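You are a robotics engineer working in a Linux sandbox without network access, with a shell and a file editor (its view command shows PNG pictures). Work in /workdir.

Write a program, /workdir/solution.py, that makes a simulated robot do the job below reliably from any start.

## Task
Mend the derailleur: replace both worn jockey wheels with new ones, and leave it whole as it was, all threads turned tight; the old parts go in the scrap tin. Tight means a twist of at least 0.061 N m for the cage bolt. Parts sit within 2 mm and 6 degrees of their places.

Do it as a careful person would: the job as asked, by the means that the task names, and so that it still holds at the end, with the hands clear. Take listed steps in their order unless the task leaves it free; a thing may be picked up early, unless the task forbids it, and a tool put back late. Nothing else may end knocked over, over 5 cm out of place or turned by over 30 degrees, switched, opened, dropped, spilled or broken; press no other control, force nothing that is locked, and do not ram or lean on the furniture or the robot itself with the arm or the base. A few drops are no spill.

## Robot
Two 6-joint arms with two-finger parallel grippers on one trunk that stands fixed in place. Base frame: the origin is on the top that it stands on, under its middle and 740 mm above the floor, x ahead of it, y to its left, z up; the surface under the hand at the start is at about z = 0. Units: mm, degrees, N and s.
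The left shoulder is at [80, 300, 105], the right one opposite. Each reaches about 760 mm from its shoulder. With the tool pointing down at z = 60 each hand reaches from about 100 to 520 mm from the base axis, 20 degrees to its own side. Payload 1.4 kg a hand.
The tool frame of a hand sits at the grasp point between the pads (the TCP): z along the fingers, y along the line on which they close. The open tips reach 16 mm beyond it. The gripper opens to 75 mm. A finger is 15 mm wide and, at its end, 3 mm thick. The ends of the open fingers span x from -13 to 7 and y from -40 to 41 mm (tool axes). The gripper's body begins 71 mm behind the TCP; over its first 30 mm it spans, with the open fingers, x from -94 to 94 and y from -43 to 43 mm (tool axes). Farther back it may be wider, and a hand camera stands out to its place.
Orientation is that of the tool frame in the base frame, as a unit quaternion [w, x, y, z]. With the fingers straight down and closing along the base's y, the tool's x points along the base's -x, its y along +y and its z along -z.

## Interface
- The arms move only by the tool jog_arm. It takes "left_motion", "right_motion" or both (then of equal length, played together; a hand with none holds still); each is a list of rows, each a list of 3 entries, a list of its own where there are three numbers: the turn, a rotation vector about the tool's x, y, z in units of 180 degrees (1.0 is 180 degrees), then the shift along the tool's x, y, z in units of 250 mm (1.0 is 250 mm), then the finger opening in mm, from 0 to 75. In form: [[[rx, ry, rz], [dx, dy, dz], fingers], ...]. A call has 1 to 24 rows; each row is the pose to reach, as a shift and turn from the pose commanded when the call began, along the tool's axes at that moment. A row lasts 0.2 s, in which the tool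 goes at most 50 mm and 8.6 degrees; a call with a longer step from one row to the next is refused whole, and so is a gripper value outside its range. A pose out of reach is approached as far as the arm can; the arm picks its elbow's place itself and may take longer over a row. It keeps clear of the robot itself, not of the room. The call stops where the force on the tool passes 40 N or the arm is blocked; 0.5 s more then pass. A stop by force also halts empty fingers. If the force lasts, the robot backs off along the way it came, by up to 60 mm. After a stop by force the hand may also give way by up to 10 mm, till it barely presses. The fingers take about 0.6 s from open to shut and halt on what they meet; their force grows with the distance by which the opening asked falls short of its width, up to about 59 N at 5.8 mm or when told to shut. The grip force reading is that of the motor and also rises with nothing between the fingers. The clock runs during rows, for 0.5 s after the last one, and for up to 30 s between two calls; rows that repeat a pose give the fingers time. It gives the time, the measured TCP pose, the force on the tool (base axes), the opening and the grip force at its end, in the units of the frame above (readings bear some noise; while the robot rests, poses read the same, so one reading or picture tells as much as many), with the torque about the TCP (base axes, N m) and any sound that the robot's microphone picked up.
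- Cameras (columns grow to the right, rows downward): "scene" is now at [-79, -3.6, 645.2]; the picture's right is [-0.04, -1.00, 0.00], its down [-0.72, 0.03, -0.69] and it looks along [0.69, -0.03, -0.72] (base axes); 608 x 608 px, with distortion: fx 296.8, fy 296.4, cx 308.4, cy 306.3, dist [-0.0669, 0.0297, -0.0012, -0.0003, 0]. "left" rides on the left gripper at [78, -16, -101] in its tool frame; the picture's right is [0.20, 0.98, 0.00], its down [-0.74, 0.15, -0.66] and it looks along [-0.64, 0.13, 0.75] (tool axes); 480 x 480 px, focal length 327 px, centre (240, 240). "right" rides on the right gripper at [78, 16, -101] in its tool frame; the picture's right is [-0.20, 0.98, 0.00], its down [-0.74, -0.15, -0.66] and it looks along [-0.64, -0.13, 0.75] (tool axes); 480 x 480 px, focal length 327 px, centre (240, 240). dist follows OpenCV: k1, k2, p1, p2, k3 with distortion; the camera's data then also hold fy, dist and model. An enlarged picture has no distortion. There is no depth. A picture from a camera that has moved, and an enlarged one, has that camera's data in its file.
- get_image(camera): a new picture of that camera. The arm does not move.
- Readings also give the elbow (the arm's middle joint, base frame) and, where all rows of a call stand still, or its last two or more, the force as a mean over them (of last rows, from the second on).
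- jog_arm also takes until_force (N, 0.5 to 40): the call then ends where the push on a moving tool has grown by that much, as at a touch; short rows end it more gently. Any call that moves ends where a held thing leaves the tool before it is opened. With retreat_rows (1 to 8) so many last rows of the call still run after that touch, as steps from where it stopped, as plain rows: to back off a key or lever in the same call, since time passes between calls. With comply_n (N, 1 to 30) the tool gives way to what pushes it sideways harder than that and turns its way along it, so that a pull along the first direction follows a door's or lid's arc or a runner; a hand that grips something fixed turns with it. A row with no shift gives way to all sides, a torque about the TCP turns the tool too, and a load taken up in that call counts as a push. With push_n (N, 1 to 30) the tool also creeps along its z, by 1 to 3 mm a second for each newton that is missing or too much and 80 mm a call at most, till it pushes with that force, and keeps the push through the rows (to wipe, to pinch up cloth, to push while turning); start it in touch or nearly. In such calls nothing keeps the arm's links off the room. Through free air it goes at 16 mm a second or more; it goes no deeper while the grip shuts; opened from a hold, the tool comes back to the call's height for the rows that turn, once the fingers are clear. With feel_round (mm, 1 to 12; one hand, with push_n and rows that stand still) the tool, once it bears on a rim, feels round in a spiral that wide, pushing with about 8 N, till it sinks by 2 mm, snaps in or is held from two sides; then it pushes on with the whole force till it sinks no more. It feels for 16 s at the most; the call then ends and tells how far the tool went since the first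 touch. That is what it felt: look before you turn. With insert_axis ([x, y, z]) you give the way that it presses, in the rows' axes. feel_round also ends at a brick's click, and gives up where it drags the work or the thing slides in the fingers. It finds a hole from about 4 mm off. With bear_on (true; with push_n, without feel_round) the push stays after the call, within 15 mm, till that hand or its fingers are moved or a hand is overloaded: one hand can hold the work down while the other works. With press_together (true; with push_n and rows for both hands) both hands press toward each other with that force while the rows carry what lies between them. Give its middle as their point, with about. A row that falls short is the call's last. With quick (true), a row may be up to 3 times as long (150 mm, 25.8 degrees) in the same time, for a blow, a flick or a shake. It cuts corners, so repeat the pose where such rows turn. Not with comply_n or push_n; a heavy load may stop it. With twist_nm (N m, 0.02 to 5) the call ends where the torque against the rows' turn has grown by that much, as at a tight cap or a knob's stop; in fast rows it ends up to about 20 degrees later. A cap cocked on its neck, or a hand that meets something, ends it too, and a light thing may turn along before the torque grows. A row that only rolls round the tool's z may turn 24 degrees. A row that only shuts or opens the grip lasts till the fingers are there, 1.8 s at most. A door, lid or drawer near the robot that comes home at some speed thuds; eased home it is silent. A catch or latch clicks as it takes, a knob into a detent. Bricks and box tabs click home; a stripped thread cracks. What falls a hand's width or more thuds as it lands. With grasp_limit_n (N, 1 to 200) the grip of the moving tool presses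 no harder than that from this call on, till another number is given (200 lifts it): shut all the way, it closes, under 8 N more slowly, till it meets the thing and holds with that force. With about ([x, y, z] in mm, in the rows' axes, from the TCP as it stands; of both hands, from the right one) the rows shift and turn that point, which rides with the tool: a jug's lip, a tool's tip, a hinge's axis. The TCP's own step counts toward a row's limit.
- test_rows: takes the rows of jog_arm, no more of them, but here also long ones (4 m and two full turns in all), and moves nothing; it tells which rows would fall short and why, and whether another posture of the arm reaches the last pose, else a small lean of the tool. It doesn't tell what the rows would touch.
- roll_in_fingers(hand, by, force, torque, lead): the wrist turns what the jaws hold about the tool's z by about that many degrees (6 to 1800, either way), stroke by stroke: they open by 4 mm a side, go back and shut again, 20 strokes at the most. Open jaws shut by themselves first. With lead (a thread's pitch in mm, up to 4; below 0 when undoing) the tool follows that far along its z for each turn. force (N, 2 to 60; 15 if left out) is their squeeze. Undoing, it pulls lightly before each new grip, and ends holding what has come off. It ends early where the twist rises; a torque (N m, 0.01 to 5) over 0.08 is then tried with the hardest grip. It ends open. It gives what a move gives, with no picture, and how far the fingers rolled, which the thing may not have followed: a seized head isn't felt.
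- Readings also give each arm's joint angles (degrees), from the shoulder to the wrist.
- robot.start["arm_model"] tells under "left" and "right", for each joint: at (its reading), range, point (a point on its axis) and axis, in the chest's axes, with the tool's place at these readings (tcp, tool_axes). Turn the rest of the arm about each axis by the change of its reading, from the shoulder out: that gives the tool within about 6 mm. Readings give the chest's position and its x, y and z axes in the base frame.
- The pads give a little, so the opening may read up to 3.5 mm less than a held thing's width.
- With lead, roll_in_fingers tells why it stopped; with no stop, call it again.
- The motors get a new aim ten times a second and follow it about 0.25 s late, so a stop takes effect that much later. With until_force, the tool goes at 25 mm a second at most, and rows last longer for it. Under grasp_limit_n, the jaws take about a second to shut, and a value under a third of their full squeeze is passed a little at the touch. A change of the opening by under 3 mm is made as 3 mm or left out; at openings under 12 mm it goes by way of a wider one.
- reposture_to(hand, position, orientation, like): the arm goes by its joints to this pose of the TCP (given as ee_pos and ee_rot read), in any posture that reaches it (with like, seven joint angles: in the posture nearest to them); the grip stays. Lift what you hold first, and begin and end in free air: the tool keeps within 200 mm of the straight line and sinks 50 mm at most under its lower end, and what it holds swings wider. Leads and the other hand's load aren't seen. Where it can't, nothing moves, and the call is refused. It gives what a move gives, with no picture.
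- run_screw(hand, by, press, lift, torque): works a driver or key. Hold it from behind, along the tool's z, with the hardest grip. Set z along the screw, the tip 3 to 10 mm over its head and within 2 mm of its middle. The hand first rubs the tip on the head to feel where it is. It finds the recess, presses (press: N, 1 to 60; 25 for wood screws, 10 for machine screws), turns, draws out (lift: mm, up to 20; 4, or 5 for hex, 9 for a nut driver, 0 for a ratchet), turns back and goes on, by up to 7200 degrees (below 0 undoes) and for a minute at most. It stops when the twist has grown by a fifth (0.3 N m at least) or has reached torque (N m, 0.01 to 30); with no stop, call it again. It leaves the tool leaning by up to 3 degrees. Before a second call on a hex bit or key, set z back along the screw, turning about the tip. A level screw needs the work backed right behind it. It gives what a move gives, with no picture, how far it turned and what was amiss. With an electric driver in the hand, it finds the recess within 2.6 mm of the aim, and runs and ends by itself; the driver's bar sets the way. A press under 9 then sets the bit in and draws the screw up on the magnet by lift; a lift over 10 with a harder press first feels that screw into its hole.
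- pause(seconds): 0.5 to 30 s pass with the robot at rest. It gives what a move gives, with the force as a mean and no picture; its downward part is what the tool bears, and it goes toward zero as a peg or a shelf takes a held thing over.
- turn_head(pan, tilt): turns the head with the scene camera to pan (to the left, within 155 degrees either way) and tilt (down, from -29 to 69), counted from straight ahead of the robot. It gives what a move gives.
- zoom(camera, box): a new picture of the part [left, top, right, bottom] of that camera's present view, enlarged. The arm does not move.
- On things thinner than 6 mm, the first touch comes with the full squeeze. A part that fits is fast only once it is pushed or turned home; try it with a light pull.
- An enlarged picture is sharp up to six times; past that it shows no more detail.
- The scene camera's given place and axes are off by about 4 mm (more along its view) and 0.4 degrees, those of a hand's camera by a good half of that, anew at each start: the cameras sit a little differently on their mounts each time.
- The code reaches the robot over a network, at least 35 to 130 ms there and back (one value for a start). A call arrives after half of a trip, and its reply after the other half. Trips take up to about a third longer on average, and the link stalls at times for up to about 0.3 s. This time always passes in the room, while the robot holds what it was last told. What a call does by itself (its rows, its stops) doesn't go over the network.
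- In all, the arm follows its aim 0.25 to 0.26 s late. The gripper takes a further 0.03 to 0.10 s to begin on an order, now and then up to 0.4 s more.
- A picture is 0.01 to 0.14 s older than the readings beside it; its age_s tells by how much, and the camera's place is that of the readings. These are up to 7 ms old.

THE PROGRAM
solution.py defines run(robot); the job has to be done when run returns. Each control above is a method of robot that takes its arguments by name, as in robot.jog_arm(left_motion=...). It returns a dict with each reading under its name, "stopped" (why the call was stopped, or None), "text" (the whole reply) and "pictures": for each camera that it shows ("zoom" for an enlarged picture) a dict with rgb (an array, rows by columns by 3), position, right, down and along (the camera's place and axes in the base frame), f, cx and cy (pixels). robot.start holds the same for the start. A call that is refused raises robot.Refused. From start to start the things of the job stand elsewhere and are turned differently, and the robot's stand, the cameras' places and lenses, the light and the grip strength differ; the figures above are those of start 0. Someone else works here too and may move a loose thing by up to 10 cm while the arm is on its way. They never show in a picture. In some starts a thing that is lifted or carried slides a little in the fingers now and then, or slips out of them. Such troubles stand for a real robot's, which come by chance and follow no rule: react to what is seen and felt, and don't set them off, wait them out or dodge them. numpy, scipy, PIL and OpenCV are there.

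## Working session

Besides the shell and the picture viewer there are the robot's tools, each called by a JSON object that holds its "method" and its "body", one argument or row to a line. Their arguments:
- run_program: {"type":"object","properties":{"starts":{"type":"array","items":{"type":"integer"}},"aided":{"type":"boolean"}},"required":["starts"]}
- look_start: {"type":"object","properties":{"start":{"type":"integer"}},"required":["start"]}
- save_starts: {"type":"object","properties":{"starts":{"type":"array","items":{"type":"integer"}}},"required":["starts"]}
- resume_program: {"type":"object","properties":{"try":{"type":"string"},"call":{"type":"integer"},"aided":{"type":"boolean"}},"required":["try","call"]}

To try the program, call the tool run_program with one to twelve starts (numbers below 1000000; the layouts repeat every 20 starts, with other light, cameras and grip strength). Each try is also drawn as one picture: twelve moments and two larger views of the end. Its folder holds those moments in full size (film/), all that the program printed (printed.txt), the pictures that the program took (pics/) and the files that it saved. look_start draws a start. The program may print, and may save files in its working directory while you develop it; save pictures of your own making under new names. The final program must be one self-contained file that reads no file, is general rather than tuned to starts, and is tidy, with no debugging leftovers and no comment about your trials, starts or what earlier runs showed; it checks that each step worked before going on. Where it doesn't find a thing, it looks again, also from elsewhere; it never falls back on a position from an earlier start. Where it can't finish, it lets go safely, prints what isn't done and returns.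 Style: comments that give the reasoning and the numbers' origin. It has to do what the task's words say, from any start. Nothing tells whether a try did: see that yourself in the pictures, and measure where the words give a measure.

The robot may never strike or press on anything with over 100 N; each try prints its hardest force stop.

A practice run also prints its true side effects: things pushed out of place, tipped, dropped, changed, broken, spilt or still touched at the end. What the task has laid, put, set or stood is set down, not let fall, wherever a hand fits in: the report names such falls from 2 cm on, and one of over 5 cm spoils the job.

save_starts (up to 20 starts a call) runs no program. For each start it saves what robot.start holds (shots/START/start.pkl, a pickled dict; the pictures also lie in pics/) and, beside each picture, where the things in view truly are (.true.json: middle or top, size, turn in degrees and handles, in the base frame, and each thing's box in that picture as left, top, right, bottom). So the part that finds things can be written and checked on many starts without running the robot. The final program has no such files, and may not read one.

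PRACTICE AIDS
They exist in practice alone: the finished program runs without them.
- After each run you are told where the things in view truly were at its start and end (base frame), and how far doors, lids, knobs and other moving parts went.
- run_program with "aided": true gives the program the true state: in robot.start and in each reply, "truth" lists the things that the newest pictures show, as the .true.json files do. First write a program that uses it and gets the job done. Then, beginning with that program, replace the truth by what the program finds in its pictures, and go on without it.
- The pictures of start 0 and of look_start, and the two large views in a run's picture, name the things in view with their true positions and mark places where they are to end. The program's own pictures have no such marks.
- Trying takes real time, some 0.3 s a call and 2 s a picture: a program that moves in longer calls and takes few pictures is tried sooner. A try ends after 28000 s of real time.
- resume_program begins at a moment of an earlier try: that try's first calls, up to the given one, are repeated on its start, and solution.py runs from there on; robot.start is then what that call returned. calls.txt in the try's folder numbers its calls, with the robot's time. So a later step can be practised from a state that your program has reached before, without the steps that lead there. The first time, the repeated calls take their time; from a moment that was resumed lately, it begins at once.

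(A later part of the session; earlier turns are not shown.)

```bash
cd /workdir/dev; cat p1_geo.py p2_model.py
```

```text
import itertools
from contextlib import suppress
from dataclasses import dataclass

import cv2
import numpy as np
from scipy.linalg import block_diag
from scipy.spatial.transform import Rotation

# ----------------------------------------------------------------------------------------------
# Geometry.  Lengths are in mm.  "Board frame": origin under the job board's middle, on the table
# top; x runs along the board's short side away from the robot, y to the left, z up.
# ----------------------------------------------------------------------------------------------


def vec(*values):
    return np.array(values, float)


def norm(v):
    return float(np.linalg.norm(v))


def turn(rotvec):
    """Rotation matrix of a rotation vector in radians."""
    return cv2.Rodrigues(np.asarray(rotvec, float))[0]


def turn_of(matrix):
    """Rotation vector in radians of a rotation matrix."""
    return Rotation.from_matrix(matrix).as_rotvec()


def about_z(degrees):
    return turn(vec(0, 0, np.radians(degrees)))


def wrap(angle, period=360.0):
    return (angle + period / 2) % period - period / 2


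def pointing_down(yaw):
    """Tool axes with the fingers straight down.  At yaw 0 the camera is on the robot's side."""
    return about_z(yaw) @ np.diag([-1.0, 1.0, -1.0])


def spread_of(shift, degrees):
    """Covariance of a pose from the spreads of its shift and its turn (a number or one for each axis)."""
    return np.diag(np.r_[np.ones(3) * shift, np.ones(3) * np.radians(degrees)] ** 2)


class Pose:
    """A rigid transform: the place p and the axes R of one frame in another."""

    def __init__(self, p=(0, 0, 0), R=np.eye(3)):
        self.p, self.R = np.array(p, float), np.array(R, float)

    def __matmul__(self, other):
        return Pose(self.p + self.R @ other.p, self.R @ other.R)

    def __call__(self, points):
        return np.asarray(points, float) @ self.R.T + self.p

    def inverse(self):
        return Pose(-self.R.T @ self.p, self.R.T)

    def shifted(self, x=0.0, y=0.0, z=0.0):
        return Pose(self.p + vec(x, y, z), self.R)

    def stepped(self, step):
        """Shifted by step[:3] and turned by step[3:] about its own place, in the outer axes."""
        return Pose(self.p + step[:3], turn(step[3:]) @ self.R)

    def step_to(self, other):
        return np.r_[other.p - self.p, turn_of(other.R @ self.R.T)]

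    @property
    def yaw(self):
        """Heading of the y axis, which is the same for a part and for a tool pointing down."""
        return float(np.degrees(np.arctan2(-self.R[0, 1], self.R[1, 1])))

    @property
    def tilt(self):
        return float(np.degrees(np.arccos(min(1.0, abs(self.R[2, 2])))))


SHOULDER, ELBOW, PITCH, SWING, ROLL = 1, 2, 3, 4, 5  # among the six joints; the last three are the wrist's


class Arm:
    """Kinematics of one arm from the robot's own description; angles in degrees."""

    JOINTS = [0, 1, 3, 4, 5, 6]  # entry 2 of the description has no axis and no range

    def __init__(self, start, side):
        model, chest = start["arm_model"][side], np.array(start["chest position"])
        self.at = np.array(model["at"])[self.JOINTS]
        self.range = np.array(model["range"])[self.JOINTS]
        self.points = np.array(model["point"])[self.JOINTS] + chest
        axes = np.array(model["axis"])[self.JOINTS]
        self.axes = axes / np.linalg.norm(axes, axis=1)[:, None]
        self.tool = Pose(model["tcp"] + chest, turn(turn_of(np.array(model["tool_axes"]).T)))

    def forward(self, q):
        """The tool's pose, and its shift and turn for each radian of each joint."""
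        R, shift, axes, points = np.eye(3), np.zeros(3), [], []
        for axis, point, angle in zip(self.axes, self.points, np.radians(q - self.at)):
            axes.append(R @ axis)
            points.append(R @ point + shift)
            R = R @ turn(axis * angle)
            shift = points[-1] - R @ point
        pose, axes = Pose(shift, R) @ self.tool, np.array(axes)
        return pose, np.vstack([np.cross(axes, pose.p - np.array(points)).T, axes.T])

    def inverse(self, goal, seed):
        """Joint angles for a pose, whatever their ranges; None beyond the arm's length."""
        q, weight = seed.copy(), vec(1, 1, 1, 200, 200, 200)  # 200 mm: the wrist's length
        for _ in range(40):
            pose, jacobian = self.forward(q)
            error, jacobian = pose.step_to(goal) * weight, jacobian * weight[:, None]
            if norm(error) < 0.01:
                return q
            step = np.degrees(np.linalg.solve(jacobian.T @ jacobian + 10 * np.eye(6), jacobian.T @ error))
            q += step * min(1.0, 25 / np.abs(step).max())
        return None

    def bearing(self, point):
        """Heading in degrees from the arm's first axis to a point."""
        return float(np.degrees(np.arctan2(*(point[:2] - self.points[0, :2])[::-1])))

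    def aimed_at(self, pose):
        """Rough joint angles for a pose with the fingers down, to start the search from."""
        bearing = self.bearing(pose.p)
        return vec(bearing * self.axes[0, 2], 20, 85, 70, 90, wrap(pose.yaw - bearing) * np.sign(self.axes[5, 2]))

    def margins(self, q):
        return np.minimum(q - self.range[:, 0], self.range[:, 1] - q)


# What a surface is made of.  VAGUE things hide others but their own outline is not trusted;
# ANY stands for a background that is not known.
MAT, WOOD, DARK, STEEL, RED, VAGUE, ANY = range(7)


class Solid:
    """A convex prism along its frame's z, with points on its edges for the cameras to find.

    circle (x, y, radius) marks it as a cylinder; holes are such circles, drilled through it.
    """

    def __init__(self, outline, z0, z1, stuff, spacing=None, circle=None, holes=(), pose=Pose()):
        self.outline, self.z0, self.z1, self.stuff = np.array(outline, float), z0, z1, stuff
        self.spacing, self.circle, self.holes, self.pose = spacing, circle, holes, pose
        sides = np.roll(self.outline, -1, 0) - self.outline
        out = np.c_[sides[:, 1], -sides[:, 0]] / np.linalg.norm(sides, axis=1)[:, None]
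        self.normals = np.vstack([np.c_[out, np.zeros(len(out))], [[0, 0, 1], [0, 0, -1]]]) @ pose.R.T
        self.offsets = np.r_[(out * self.outline).sum(1), z1, -z0] + self.normals @ pose.p

    def at(self, pose):
        return Solid(self.outline, self.z0, self.z1, self.stuff, self.spacing, self.circle, self.holes, pose @ self.pose)

    def edges(self, eye):
        """Points on the edges, and the edges' directions there."""
        points, ways = [np.zeros((0, 3))], [np.zeros((0, 3))]
        levels = [] if self.spacing is None else {self.z0, self.z1}

        def line(a, b):
            count = int(norm(b - a) / self.spacing)
            points.append(a + np.outer((np.arange(count) + 0.8) / (count + 0.6), b - a))
            ways.append(np.tile((b - a) / (norm(b - a) + 1e-9), (count, 1)))

        def rim(x, y, radius, z):
            out = ring(0, 0, 1, int(2 * np.pi * radius / self.spacing))
            points.append(np.c_[(x, y) + radius * out, np.full(len(out), z)])
            ways.append(np.c_[-out[:, 1], out[:, 0], np.zeros(len(out))])

        for z in levels:
            for circle in [*self.holes, self.circle] if self.circle else self.holes:
                rim(*circle, z)
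            for a, b in [] if self.circle else zip(self.outline, np.roll(self.outline, -1, 0)):
                line(np.r_[a, z], np.r_[b, z])
        if levels:
            feet = self.outline
            if self.circle:  # a cylinder's flanks are the two lines where the sight grazes it
                sight = self.pose.inverse()(eye)[:2] - self.circle[:2]
                angles = np.arctan2(sight[1], sight[0]) + vec(-1, 1) * np.arccos(min(1.0, self.circle[2] / norm(sight)))
                feet = self.circle[:2] + self.circle[2] * np.c_[np.cos(angles), np.sin(angles)]
            for foot in feet:
                line(np.r_[foot, self.z0], np.r_[foot, self.z1])
        return self.pose(np.vstack(points)), np.vstack(ways) @ self.pose.R.T

    def hit(self, eye, rays):
        """How far each ray goes till it meets the solid; infinite where it passes."""
        slope = rays @ self.normals.T
        slope[slope == 0] = 1e-12
        crossing = (self.offsets - self.normals @ eye) / slope
        enter, leave = np.where(slope < 0, crossing, -np.inf).max(1), np.where(slope > 0, crossing, np.inf).min(1)
        meets = (enter > 0) & (enter <= leave + 1e-6)
        if self.holes:
            holes = np.array(self.holes)
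            ends = self.pose.inverse()(eye + rays * np.array([enter, leave])[..., None])
            meets &= ~(np.linalg.norm(ends[:, :, None, :2] - holes[:, :2], axis=3) < holes[:, 2]).all(0).any(1)
        return np.where(meets, enter, np.inf)

    def clearance(self, points):
        """About how far the nearest of the points is outside of the solid."""
        return float((points @ self.normals.T - self.offsets).max(1).min())


def ring(x, y, radius, count):
    angles = np.arange(count) * 2 * np.pi / count
    return np.c_[x + radius * np.cos(angles), y + radius * np.sin(angles)]


def box(x0, x1, y0, y1, z0, z1, stuff, spacing=None):
    return Solid([(x0, y0), (x1, y0), (x1, y1), (x0, y1)], z0, z1, stuff, spacing)


def cylinder(x, y, radius, z0, z1, stuff, spacing=None, holes=()):
    # 20 sides, 0.6 % larger so that they straddle the circle.
    return Solid(ring(x, y, 1.006 * radius, 20), z0, z1, stuff, spacing, (x, y, radius), holes)


def first_hit(solids, eye, rays, beyond):
    """For each ray: how far it goes, and what it meets."""
    reaches = np.array([np.full(len(rays), 1e9)] + [solid.hit(eye, rays) for solid in solids])
    return reaches.min(0), np.array([beyond] + [solid.stuff for solid in solids])[reaches.argmin(0)]


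def placed(solids, pose):
    return [solid.at(pose) for solid in solids]


def room_between(points, solids):
    return min(solid.clearance(points) for solid in solids)

# ----------------------------------------------------------------------------------------------
# The job board and the parts.
# ----------------------------------------------------------------------------------------------
MAT_Z, MAT_HALF = 9.0, (135, 280)
FIXTURES = [
    box(-134.45, 134.25, -279.8, 279.8, -2, MAT_Z, MAT, 6),  # the mat; its shadow makes its side seem 2 mm taller
    box(-63.8, -16.1, -61.9, -18.6, MAT_Z, 42.4, WOOD, 3),   # block under the cage's end
    box(-53.2, -41.9, 50.2, 77.7, MAT_Z, 30.5, WOOD, 3),     # four cheeks round the derailleur
    box(-3.4, 43.7, 77.5, 91.3, MAT_Z, 30.5, WOOD, 3),
    box(-3.4, 43.7, 36.6, 50.0, MAT_Z, 30.5, WOOD, 3),
    box(81.0, 92.3, 37.9, 65.7, MAT_Z, 30.5, WOOD, 3),
    box(69.6, 100.8, -126.2, -94.4, MAT_Z, 48.6, WOOD, 3),   # the driver's stand
    box(-101.9, -88.0, -141.1, -89.6, MAT_Z, 26.6, WOOD, 3),  # holder for the bolts
    box(-103.6, -65.0, -203.2, -196.0, MAT_Z, 20.8, WOOD, 3),  # two rails for the plate
    box(-103.6, -65.0, -234.9, -227.9, MAT_Z, 20.8, WOOD, 3),
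    cylinder(90, 150, 8.6, MAT_Z, 21, WOOD, 3),              # four pegs for wheels
    cylinder(90, 215, 8.6, MAT_Z, 21, WOOD, 3),
    cylinder(-70, 145, 8.6, MAT_Z, 21, WOOD),
    cylinder(-70, 230, 8.6, MAT_Z, 21, WOOD),
]
DERAILLEUR = [
    cylinder(-26, 64, 14.6, MAT_Z, 44.6, DARK, 3),           # the cage's pivot
    box(-14, 48, 50.5, 77.4, MAT_Z, 36.5, DARK),             # the link and its steel cover
    box(-7.6, 43, 53.9, 73.6, 36.5, 37.0, STEEL, 3),
    box(42, 80, 37, 77, MAT_Z, 48, VAGUE),                   # hanger end and barrel adjuster
    box(46, 72, 70, 100, 18, 36, VAGUE),
    box(-49, -31, -36, 36, 42.4, 46, VAGUE),                 # inner cage plate
    box(-46, -20, 40, 60, 42.4, 46, VAGUE),
    *[cylinder(-40, y, 13.5, 42.4, 46, VAGUE) for y in (-36, 36)],
    box(-25.5, -16.3, -46, -26, 42.4, 46, VAGUE),            # two lugs of the block hold its end
    box(-63.7, -54.5, -46, -26, 42.4, 46, VAGUE),
]
DRIVER = [box(76, 94, -150, -70, 114, 134, VAGUE), cylinder(85, -110, 6, 49, 114, VAGUE)]
BEHIND = [box(180, 500, -240, 240, 0, 300, VAGUE)]           # the leaflet stands there
POSTS, POST_TOP = [vec(-40, -36), vec(-40, 36)], 56.0
PEGS, PEG_TOP = [vec(-70, 145), vec(-70, 230)], 21.0
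HOLES, HOLDER_TOP = [vec(-95, -129), vec(-95, -101)], 27.0
RAILS, RAIL_TOP = vec(-84, -215), 21.0

TIN_HALF, TIN_HEIGHT, TIN_FLOOR = (62.5, 50), 26.0, 4.0
TIN_WALLS = [box(*sides, 0, TIN_HEIGHT, VAGUE)
             for sides in ((-63, -59, -50, 50), (59, 63, -50, 50), (-63, 63, -50, -46), (-63, 63, 46, 50))]
TIN_BOTTOM = box(-63, 63, -50, 50, 0, TIN_FLOOR, VAGUE)
TIN_HULL = [box(-66, 66, -54, 54, 0, TIN_HEIGHT + 2, VAGUE)]


def wheel_shape(stuff, hub, disc, hole, root, tip):
    """A jockey wheel of eleven teeth, about its middle: the radii of its disc and of the holes in that,
    and a tooth's (radius, half width) at its root and at its tip."""
    tooth = Solid([(root[0], -root[1]), (tip[0], -tip[1]), tip, root], -1.1, 1.1, stuff, 1.5)
    holes = [(x, y, hole) for x, y in ring(0, 0, 14.25, 11)]
    return [cylinder(0, 0, disc, -1.1, 1.1, stuff, 1.5, holes), cylinder(0, 0, 10.5, -4, 3.7, hub, 1.5),
            *[tooth.at(Pose(R=about_z(k * 360 / 11))) for k in range(11)]]


def plate_shape():
    """The cage plate, about the middle of its top.  Steel mirrors the room, so only that face is sought."""
    solids = [box(-7.75, 7.75, -30, 30, 0, 0, STEEL, 1.5), box(-7, 7, -30, 30, -3, -0.2, VAGUE)]
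    for end in (-36, 36):
        solids += [cylinder(0, end, 11.9, 0, 0, STEEL, 1.0, [(0, end, 2.95)]),
                   cylinder(0, end, 11, -4, -3, VAGUE, holes=[(0, end, 9)])]
    return solids


POST = [cylinder(0, 0, 4.2, -0.3, -0.3, STEEL, 0.5), cylinder(0, 0, 2.35, -0.29, -0.29, DARK, 0.4)]


@dataclass(eq=False)
class Kind:
    """What parts of one sort share."""
    shape: list      # solids whose edges the cameras seek
    hull: list       # plain solids that stand for it as an obstacle
    radius: float
    top: float       # heights over its origin: of its top, and of the fingertips that take it
    tips: float
    width: float     # what the fingers read when they hold it
    opening: float
    slide: np.ndarray  # how it may slide and swing between the pads: a covariance in tool axes
    turns: tuple = (0,)
    hover: float = 6.0  # how high over its place it is held to be looked at

    @property
    def outline(self):
        return np.array([(x, y, 0) for solid in self.hull for x, y in solid.outline])


TEETH = tuple(range(-16, 17, 4))  # a wheel looks the same every 32.7 degrees
DISC = [cylinder(0, 0, 26, -1.5, 1.5, VAGUE), cylinder(0, 0, 12, -4, 4, VAGUE)]
NEW = Kind(wheel_shape(RED, STEEL, 18.4, 2.22, (17.9, 4.25), (25.3, 0.93)), DISC, 26, 4, -3.8, 47.5, 62,
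           spread_of((2, 0.6, 0.7), (0.7, 3, 4)), TEETH)
WORN = Kind(wheel_shape(DARK, DARK, 18.8, 1.95, (17.9, 3.75), (24.4, 0.1)), DISC, 26, 4, -3.0, 46.5, 62, NEW.slide, TEETH)
PLATE = Kind(plate_shape(), [box(-9, 9, -30, 30, -4, 0.5, VAGUE), *[cylinder(0, y, 13, -4, 0.5, VAGUE) for y in (-36, 36)]],
             48, 0, -5.0, 15.2, 30, spread_of((2, 0.3, 0.7), (0.5, 2, 0.5)), tuple(range(-14, 15, 2)))
# An M5 bolt, about its tip: 8 mm of thread, the first of them chamfered, under a head 5 mm high.
# The head's rounded top shows no sure edge, so the bolt's tilt is not sought.
BOLT = Kind([cylinder(0, 0, 2.52, 1.05, 8, STEEL, 0.4), cylinder(0, 0, 4.25, 8, 8, STEEL, 0.5), cylinder(0, 0, 4.1, 8.2, 12.5, VAGUE)],
            [cylinder(0, 0, 5, 0, 13, VAGUE)], 8, 13, 9.6, 6.2, 19, spread_of((1, 0.15, 0.3), 0.01), hover=12)


@dataclass(eq=False)
class Part:
    name: str
    kind: Kind
    pose: Pose  # where it was last seen or set down


# ----------------------------------------------------------------------------------------------
# The hand, in tool axes.
# ----------------------------------------------------------------------------------------------
TIP_Z = 15.0
HAND_F = 327.0  # a hand camera's focal length in px
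# Straight stretches of one finger's outline, y counted outward from its pad: (from, to, points,
# the side on which the background lies).
FINGER_LINES = [((6.06, 3.41, 11), (5.95, 7.39, -11), 12, 1), ((6.07, 10.71, -20), (5.92, 21.72, -46), 14, 1),
                ((-9.96, 0, 10), (-46.69, 0, -40), 20, -1)]
FINGER_TIP = [(6, 0, 15), (6, 3, 15), (-7, 0, 15), (-7, 3, 15)]
FINGER_KNEE = [(6, 0, -15), (6, 8.5, -15), (-28, 0, -15), (-28, 8.5, -15)]
FINGER_ROOT = [(6, 0, -66), (6, 25, -52), (6, 28, -70), (-62, 0, -62), (-62, 25, -62)]
PALM = [(x, y, z) for x in (14, -90) for y in (-75, 75) for z in (-70, -100)]


def hand_outline(opening):
    """Points on the fingers and on the gripper's body, to keep them clear of things."""
    def frame(x0, x1, y0, y1, z, spacing):
        xs, ys = (np.linspace(a, b, int((b - a) / spacing) + 2) for a, b in ((x0, x1), (y0, y1)))
        return [(x, y, z) for x in xs for y in ys]

    finger = [point for z in (15, 10, 5, 0, -5, -10, -20, -35, -50, -65)
              for point in frame(-7 + 0.7 * (z - 15), 6, 0, np.interp(z, (-52, -15, 15), (25, 8.5, 3)), z, 4 if z > -15 else 12)]
    finger = np.array(finger) + vec(0, opening / 2, 0)
    return np.vstack([finger, finger * vec(1, -1, 1), *[frame(-94, 94, -43, 43, z, 15) for z in (-71, -90, -110, -130)]])
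```

```bash
cd /workdir/dev; cat p3_vis.py
```

```text
# ----------------------------------------------------------------------------------------------
# Seeing: a model's edges are drawn into a picture, and its pose is bent till they lie on the
# picture's own edges.
# ----------------------------------------------------------------------------------------------
EITHER_WAY = np.full(3, np.nan)  # a mix for an edge whose colours are not known
# A surface's tint is its red-to-green ratio over that of the mat; it is the same in any light.
GREY_TINT, WOOD_TINT = 1.19, 1.41


def rise_in(change, mixes):
    """How much of a change in colour goes the way that an edge should."""
    known = (change * mixes).sum(-1)
    return np.where(np.isnan(known), 0.6 * np.linalg.norm(change, axis=-1), known)


class View:
    """A picture without distortion, the camera's pose, and the part of it that fingers hide."""

    def __init__(self, picture, camera, mat_ratio=None):
        self.rgb, self.camera = picture["rgb"], camera
        self.f, self.centre = picture["f"], vec(picture["cx"], picture["cy"]) - 0.5
        self.size = np.array(self.rgb.shape[1::-1])
        self.hidden = np.zeros(self.rgb.shape[:2], bool)
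        self._smooth = {}
        # The mat's red-to-green ratio takes the light's colour out of what follows.  Nothing else
        # of any size is as green, so it is the lowest ratio that a fiftieth of a wide view has.
        pixels = cv2.resize(self.rgb, (120, 120), interpolation=cv2.INTER_AREA).reshape(-1, 3).astype(float)
        ratios = (pixels[:, 0] / (pixels[:, 1] + 1))[(pixels[:, 1] > 30) & (pixels.max(1) < 240)]
        self.mat_ratio = mat_ratio or float(np.median(ratios[ratios < np.percentile(ratios, 2) + 0.07]))

    def smooth(self, sigma):
        if sigma not in self._smooth:
            self._smooth[sigma] = cv2.GaussianBlur(self.rgb.astype(np.float32), (0, 0), sigma)
        return self._smooth[sigma]

    def project(self, points):
        local = self.camera.inverse()(points)
        return local[..., :2] / np.maximum(local[..., 2:], 1.0) * self.f + self.centre

    def depth(self, points):
        return (points - self.camera.p) @ self.camera.R[:, 2]

    def rays(self, pixels):
        pixels = np.atleast_2d(pixels)
        return np.c_[(pixels - self.centre) / self.f, np.ones(len(pixels))] @ self.camera.R.T

    def on_level(self, pixels, z):
        rays = self.rays(pixels)
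        return self.camera.p + rays * (z - self.camera.p[2]) / rays[:, 2:]

    def shows(self, pixels):
        inside = ((pixels > 3) & (pixels < self.size - 4)).all(-1)
        index = np.clip(pixels, 0, self.size - 1).astype(int)
        return inside & ~self.hidden[index[..., 1], index[..., 0]]

    def sample(self, pixels, sigma):
        pixels = pixels.astype(np.float32)
        return cv2.remap(self.smooth(sigma), pixels[..., 0], pixels[..., 1], cv2.INTER_LINEAR,
                         borderMode=cv2.BORDER_REPLICATE)

    def colours(self, points, others=()):
        """Tint and green level at a grid of points; NaN where unseen or where one of others shows."""
        pixels = self.project(points)
        colours = self.sample(pixels, 0.9)
        seen = self.shows(pixels) & (self.depth(points) > 30)
        seen[seen] = first_hit(others, self.camera.p, points[seen] - self.camera.p, ANY)[1] == ANY
        return np.where(seen, [colours[..., 0] / (colours[..., 1] + 1) / self.mat_ratio, colours[..., 1]], np.nan)

    def hide_fingers(self, tool, opening):
        mask = np.zeros(self.hidden.shape, np.uint8)
        pieces = [(np.array(piece) + vec(0, opening / 2, 0)) * vec(1, sign, 1)
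                  for piece in (FINGER_TIP + FINGER_KNEE, FINGER_KNEE + FINGER_ROOT) for sign in (1, -1)]
        for piece in pieces + [PALM]:
            corners = np.round(self.project(tool(piece))).astype(np.int32)
            cv2.fillConvexPoly(mask, cv2.convexHull(corners), 1)
        grow = 11  # px: the width of the blur
        self.hidden = cv2.dilate(mask, cv2.getStructuringElement(cv2.MORPH_ELLIPSE, (grow, grow))) > 0

    def contrast(self):
        """For each pair of stuffs, the mix of R, G and B that rises from the first to the second."""
        warm = 1.5 * vec(1, -self.mat_ratio, 0)  # zero on the mat, in light and in shadow alike
        table = np.zeros((ANY + 1, ANY + 1, 3))
        for a, b, mix in [(MAT, WOOD, warm), (DARK, WOOD, warm), (DARK, MAT, vec(0, 1, 0)),
                          (DARK, STEEL, vec(0.3, 0.4, 0.3)), (MAT, STEEL, vec(1, -0.4 * self.mat_ratio, 0)),
                          (RED, STEEL, vec(-0.6, 1, 0)), (MAT, RED, warm), (STEEL, WOOD, vec(1, 0, -1)),
                          (ANY, RED, vec(0.6, -0.8, 0)), (DARK, ANY, vec(0, 1, 0)), (ANY, STEEL, EITHER_WAY)]:
            table[a, b], table[b, a] = mix, -mix
        return table

    def across(self, points, ways):
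        """Where edge points fall in the picture, and the directions across their edges."""
        pixels = self.project(points)
        along = self.project(points + 0.1 * ways) - pixels
        length = np.linalg.norm(along, axis=1) + 1e-9
        return pixels, np.c_[-along[:, 1], along[:, 0]] / length[:, None], length

    def expected_edges(self, solids, others=(), beyond=WOOD):
        """The solids' edge points that should show as a border between two known stuffs."""
        found = [solid.edges(self.camera.p) for solid in solids]
        points, ways = np.vstack([f[0] for f in found]), np.vstack([f[1] for f in found])
        pixels, normals, length = self.across(points, ways)
        depth = self.depth(points)
        keep = (depth > 30) & self.shows(pixels) & (length * depth > 0.03 * self.f)  # not seen end on
        points, pixels, normals, depth = points[keep], pixels[keep], normals[keep], depth[keep]
        gap = 2.5 * max(1.0, self.f / 500)  # both stuffs must reach this far, in px
        probes = np.vstack([pixels + step * normals for step in (0, -0.4 * gap, 0.4 * gap, -gap, gap)])
        reach, stuff = first_hit([*solids, *others], self.camera.p, self.rays(probes), beyond)
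        reach, stuff = reach.reshape(5, -1), stuff.reshape(5, -1)
        mixes = self.contrast()[stuff[1], stuff[2]]
        keep = (reach[0] > depth - 1) & (stuff[1] == stuff[3]) & (stuff[2] == stuff[4]) & mixes.any(1)
        return points[keep], normals[keep], mixes[keep]

    def seek_edges(self, points, normals, mixes, reach):
        """Along each normal, the steepest rise within reach px: its place and its steepness."""
        pixels, steps = self.project(points), np.arange(-reach - 0.5, reach + 0.75, 0.5)
        lines = pixels[:, None] + steps[:, None] * normals[:, None]
        along = np.c_[normals[:, 1], -normals[:, 0]][:, None]
        colours = sum(self.sample(lines + side * along, 1.5 if reach > 5 else 0.9) for side in (-1.5, 0, 1.5)) / 3
        rise, steps, rows = rise_in(colours[:, 2:] - colours[:, :-2], mixes[:, None]), steps[1:-1], np.arange(len(points))
        best = np.argmax(rise * (1 - 0.5 * (steps / reach) ** 2), 1)  # the nearer of two is favoured
        for _ in range(3):
            best = np.clip(best, 1, len(steps) - 2)
            best += np.argmax([rise[rows, best + k] for k in (-1, 0, 1)], 0) - 1
        best = np.clip(best, 1, len(steps) - 2)
        a, b, c = (rise[rows, best + k] for k in (-1, 0, 1))
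        offset = steps[best] + 0.5 * np.clip((a - c) / np.minimum(2 * (a - 2 * b + c), -1e-6), -1, 1)
        peak = (b >= a) & (b >= c) & (b > 1.2)  # grey levels a px; less than that is grain
        return pixels + offset[:, None] * normals, np.where(peak, b, 0.0)

    def slopes(self, points, normals, about):
        """Px that each point moves across its edge for a shift, and a turn about a place, of the model."""
        local = self.camera.inverse()(points)
        shift = np.c_[normals, -(normals * local[:, :2]).sum(1) / local[:, 2]] * self.f / local[:, 2:]
        shift = shift @ self.camera.R.T
        return np.c_[shift, np.cross(points - about, shift)]

    def support(self, points, normals, mixes, sigma):
        """For each of many placings of the same edge points, how well the picture bears it out."""
        pixels = self.project(points)
        rise = self.sample(pixels + sigma / 2 * normals, sigma) - self.sample(pixels - sigma / 2 * normals, sigma)
        return (np.clip(rise_in(rise, mixes) / 8, -0.3, 1) * self.shows(pixels)).sum(-1)


class Fit:
    """A fitted pose, the edge points that bore it out, and what they told (an inverse covariance)."""

    def __init__(self, pose, agreeing=0, expected=0, information=np.zeros((6, 6))):
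        self.pose, self.agreeing, self.expected, self.information = pose, agreeing, expected, information
        self.share = agreeing / max(expected, 1)


def fit_edges(view, guess, spread, edges_at, reaches, moves_camera, start=None):
    """Robust Gauss-Newton fit of the camera's or a part's pose; spread is the guess's covariance."""
    pose, stiffness = start or guess, np.linalg.inv(spread)
    fit = Fit(pose)
    for reach in reaches:
        if moves_camera:
            view.camera = pose
        points, normals, mixes = edges_at(pose)
        if len(points) < 6:
            return Fit(pose)
        found, steepness = view.seek_edges(points, normals, mixes, reach)
        own = pose.inverse()(points)
        for round_ in range(5):
            if moves_camera:
                view.camera = pose
            else:
                points = pose(own)
            misses = ((found - view.project(points)) * normals).sum(1)
            slopes = view.slopes(points, normals, pose.p) * (-1 if moves_camera else 1)
            weights = np.clip(steepness / 5, 0, 1) / (1 + (misses / max(reach / (2 + round_), 0.6)) ** 2) ** 2
            information = slopes.T @ (slopes * weights[:, None])
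            pull = slopes.T @ (weights * misses) - stiffness @ guess.step_to(pose)
            pose = pose.stepped(np.linalg.solve(information + stiffness, pull))
        agree = (steepness > 0) & (np.abs(misses) < max(1.0, view.f / 600))
        fit = Fit(pose, int(agree.sum()), len(points), information)
        fit.pixels, fit.agree = view.project(points), agree  # DEV
    if moves_camera:
        view.camera = pose
    return fit


def find_camera(view, solids, others, spread, lost):
    """The camera's pose over the board.  When lost, turns of up to 8 degrees are searched first."""
    guess = start = view.camera
    if lost:
        points, normals, mixes = view.expected_edges(solids, others)
        if len(points) < 20:
            return Fit(guess)
        pick = np.linspace(0, len(points) - 1, min(len(points), 200)).astype(int)
        nod = np.arange(-8, 8.1, 0.6)
        turns = Rotation.from_rotvec([(a, b, c) for a in nod for b in nod for c in range(-6, 7, 2)], degrees=True)
        turns = turns.as_matrix()
        local = np.einsum("nj,vjk->vnk", guess.inverse()(points[pick]), turns)
        best = np.argmax(view.support(guess(local), normals[pick], mixes[pick], 3.0))
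        start = Pose(guess.p, guess.R @ turns[best])
    reaches = (14, 10, 7, 4, 3) if lost else (9, 5, 3)
    return fit_edges(view, guess, spread, lambda pose: view.expected_edges(solids, others), reaches, True, start)


def find_part(view, shape, guess, spread, others=(), turns=(0,), wide=None, beyond=ANY):
    """A part's pose in the board frame.  Level shifts of up to wide mm and the given turns about
    its own axis are searched first; spread is how far it may then be bent from there."""
    def edges_at(pose):
        return view.expected_edges(placed(shape, pose), others, beyond)

    size = view.f / max(30.0, float(view.depth(guess.p)))  # px to a mm
    start, best = guess, 0.0
    for angle in turns if wide else ():
        turned = guess @ Pose(R=about_z(angle))
        points, normals, mixes = edges_at(turned)
        if len(points) >= 6:
            pick = np.linspace(0, len(points) - 1, min(len(points), 120)).astype(int)
            step = max(wide / 12, 2 / size)
            grid = np.arange(-wide, wide + step / 2, step)
            shifts = np.array([(x, y, 0) for x in grid for y in grid])
            scores = view.support(points[pick] + shifts[:, None], normals[pick], mixes[pick], round(0.7 * step * size, 1))
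            if scores.max() / len(pick) > best:
                start, best = turned.shifted(*shifts[scores.argmax()]), scores.max() / len(pick)
    return fit_edges(view, Pose(guess.p, start.R), spread, edges_at, (9, 5, 3), False, start)


def level_grid(xs, ys, z, step):
    """Points on a level; rows go along x and columns along y."""
    x, y = np.meshgrid(np.arange(*xs, step), np.arange(*ys, step), indexing="ij")
    return np.dstack([x, y, np.full(x.shape, float(z))])


def find_rectangle(grid, evidence, half, band, guess=None):
    """The pose of the rectangle that best holds the evidence for it (1) and keeps that against it (-1)
    in a band round it, and its score in square mm.  A guess is kept as far as the evidence leaves it open."""
    step = grid[1, 0, 0] - grid[0, 0, 0]
    reach = int(norm(np.add(half, band)) / step) + 1
    around = level_grid((-reach, reach + 1), (-reach, reach + 1), 0, 1) * step
    evidence, best = np.pad(evidence.astype(np.float32), reach), (-np.inf, None)
    for yaw in guess.yaw + np.arange(-4, 5, 2) if guess else range(-90, 90, 2):
        outside = (np.abs(around @ about_z(yaw))[..., :2] - half).max(2)
        stencil = np.clip(-2 * outside / step, -1, 1) * (outside < band)
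        scores = cv2.matchTemplate(evidence, stencil.astype(np.float32), cv2.TM_CCORR) * step ** 2
        if guess:  # a mm of straying must gain what it would along 15 mm of outline
            scores = scores - 30 * (np.linalg.norm(grid[..., :2] - guess.p[:2], axis=2) + abs(yaw - guess.yaw))
        index = np.unravel_index(scores.argmax(), scores.shape)
        if scores[index] > best[0]:
            best = scores[index], Pose((*grid[index][:2], 0), about_z(yaw))
    return best[::-1]


def find_board(view):
    """Fit of the board's pose in the frame that the view's camera is given in."""
    grid = level_grid((0, 750), (-600, 600), MAT_Z, 5)  # all that the arms reach
    tint = view.colours(grid)[0]
    rough = find_rectangle(grid, 1.0 * (np.abs(tint - 1) < 0.08) - (tint > WOOD_TINT - 0.1), MAT_HALF, 25)[0]
    fits = [find_part(view, FIXTURES + DERAILLEUR, rough @ Pose(R=about_z(yaw)), spread_of((15, 15, 5), (0.5, 0.5, 3)),
                      DRIVER, beyond=WOOD) for yaw in (0, 180)]
    return max(fits, key=lambda fit: fit.agreeing)


def find_tin(view, others, guess=None):
    """The scrap tin is the one large grey thing on the board: its pose, and how much of it shows.
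    A place counts for it where it looks grey both at the height of its foot and of its rim."""
    evidence = 1.0
    for z in (MAT_Z + 2, MAT_Z + TIN_HEIGHT):
        grid = level_grid((-180, 160), (-330, 330), z, 2.5)
        off = np.abs(view.colours(grid, others)[0] - GREY_TINT)
        evidence = np.minimum(evidence, np.nan_to_num(np.clip((0.1 - off) / 0.03, -1, 1)))
    pose, score = find_rectangle(grid, evidence, TIN_HALF, 16, guess)
    return pose.shifted(z=MAT_Z), score / (4 * np.prod(TIN_HALF))


def find_on_mat(view, half, others):
    """The best patch of a given size that is not green where the mat should be bare, and how much of it shows."""
    grid = level_grid(*[(8 - edge, edge - 8) for edge in MAT_HALF], MAT_Z + 3, 2.5)
    pose, score = find_rectangle(grid, np.nan_to_num(np.sign(view.colours(grid, others)[0] - 1.1)), half, 0)
    return pose, score / (4 * np.prod(half))


def find_mount(picture, guess, opening):
    """A hand camera's true pose in its tool frame, from the outline of the open fingers."""
    points, ways, outward = [], [], []
    for sign in (1, -1):
        for a, b, count, background in FINGER_LINES:
            a, b = ((vec(*end) + vec(0, opening / 2, 0)) * vec(1, sign, 1) for end in (a, b))
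            points += list(np.linspace(a, b, count))
            ways += [(b - a) / norm(b - a)] * count
            outward += [vec(0, sign * background, 0)] * count
    view, points = View(picture, guess), np.array(points)
    pixels, normals, _ = view.across(points, np.array(ways))
    normals *= np.sign(((view.project(points + outward) - pixels) * normals).sum(1))[:, None]
    mixes = np.tile((0.5, 0.5, 0.0), (len(points), 1))  # the fingers are darker than all behind them
    # The mounts differ by about 2 mm and a quarter of a degree; four times that is searched.
    grid = np.arange(-8, 8.1, 1.0)
    shifts = np.array([(a, b, c) for a in grid for b in grid for c in grid])
    best = shifts[np.argmax(view.support(points - shifts[:, None], normals, mixes, 2.0))]
    return fit_edges(view, guess, spread_of(2.5, 0.25), lambda pose: (points, normals, mixes), (6, 4, 3), True,
                     guess.shifted(*best))
```

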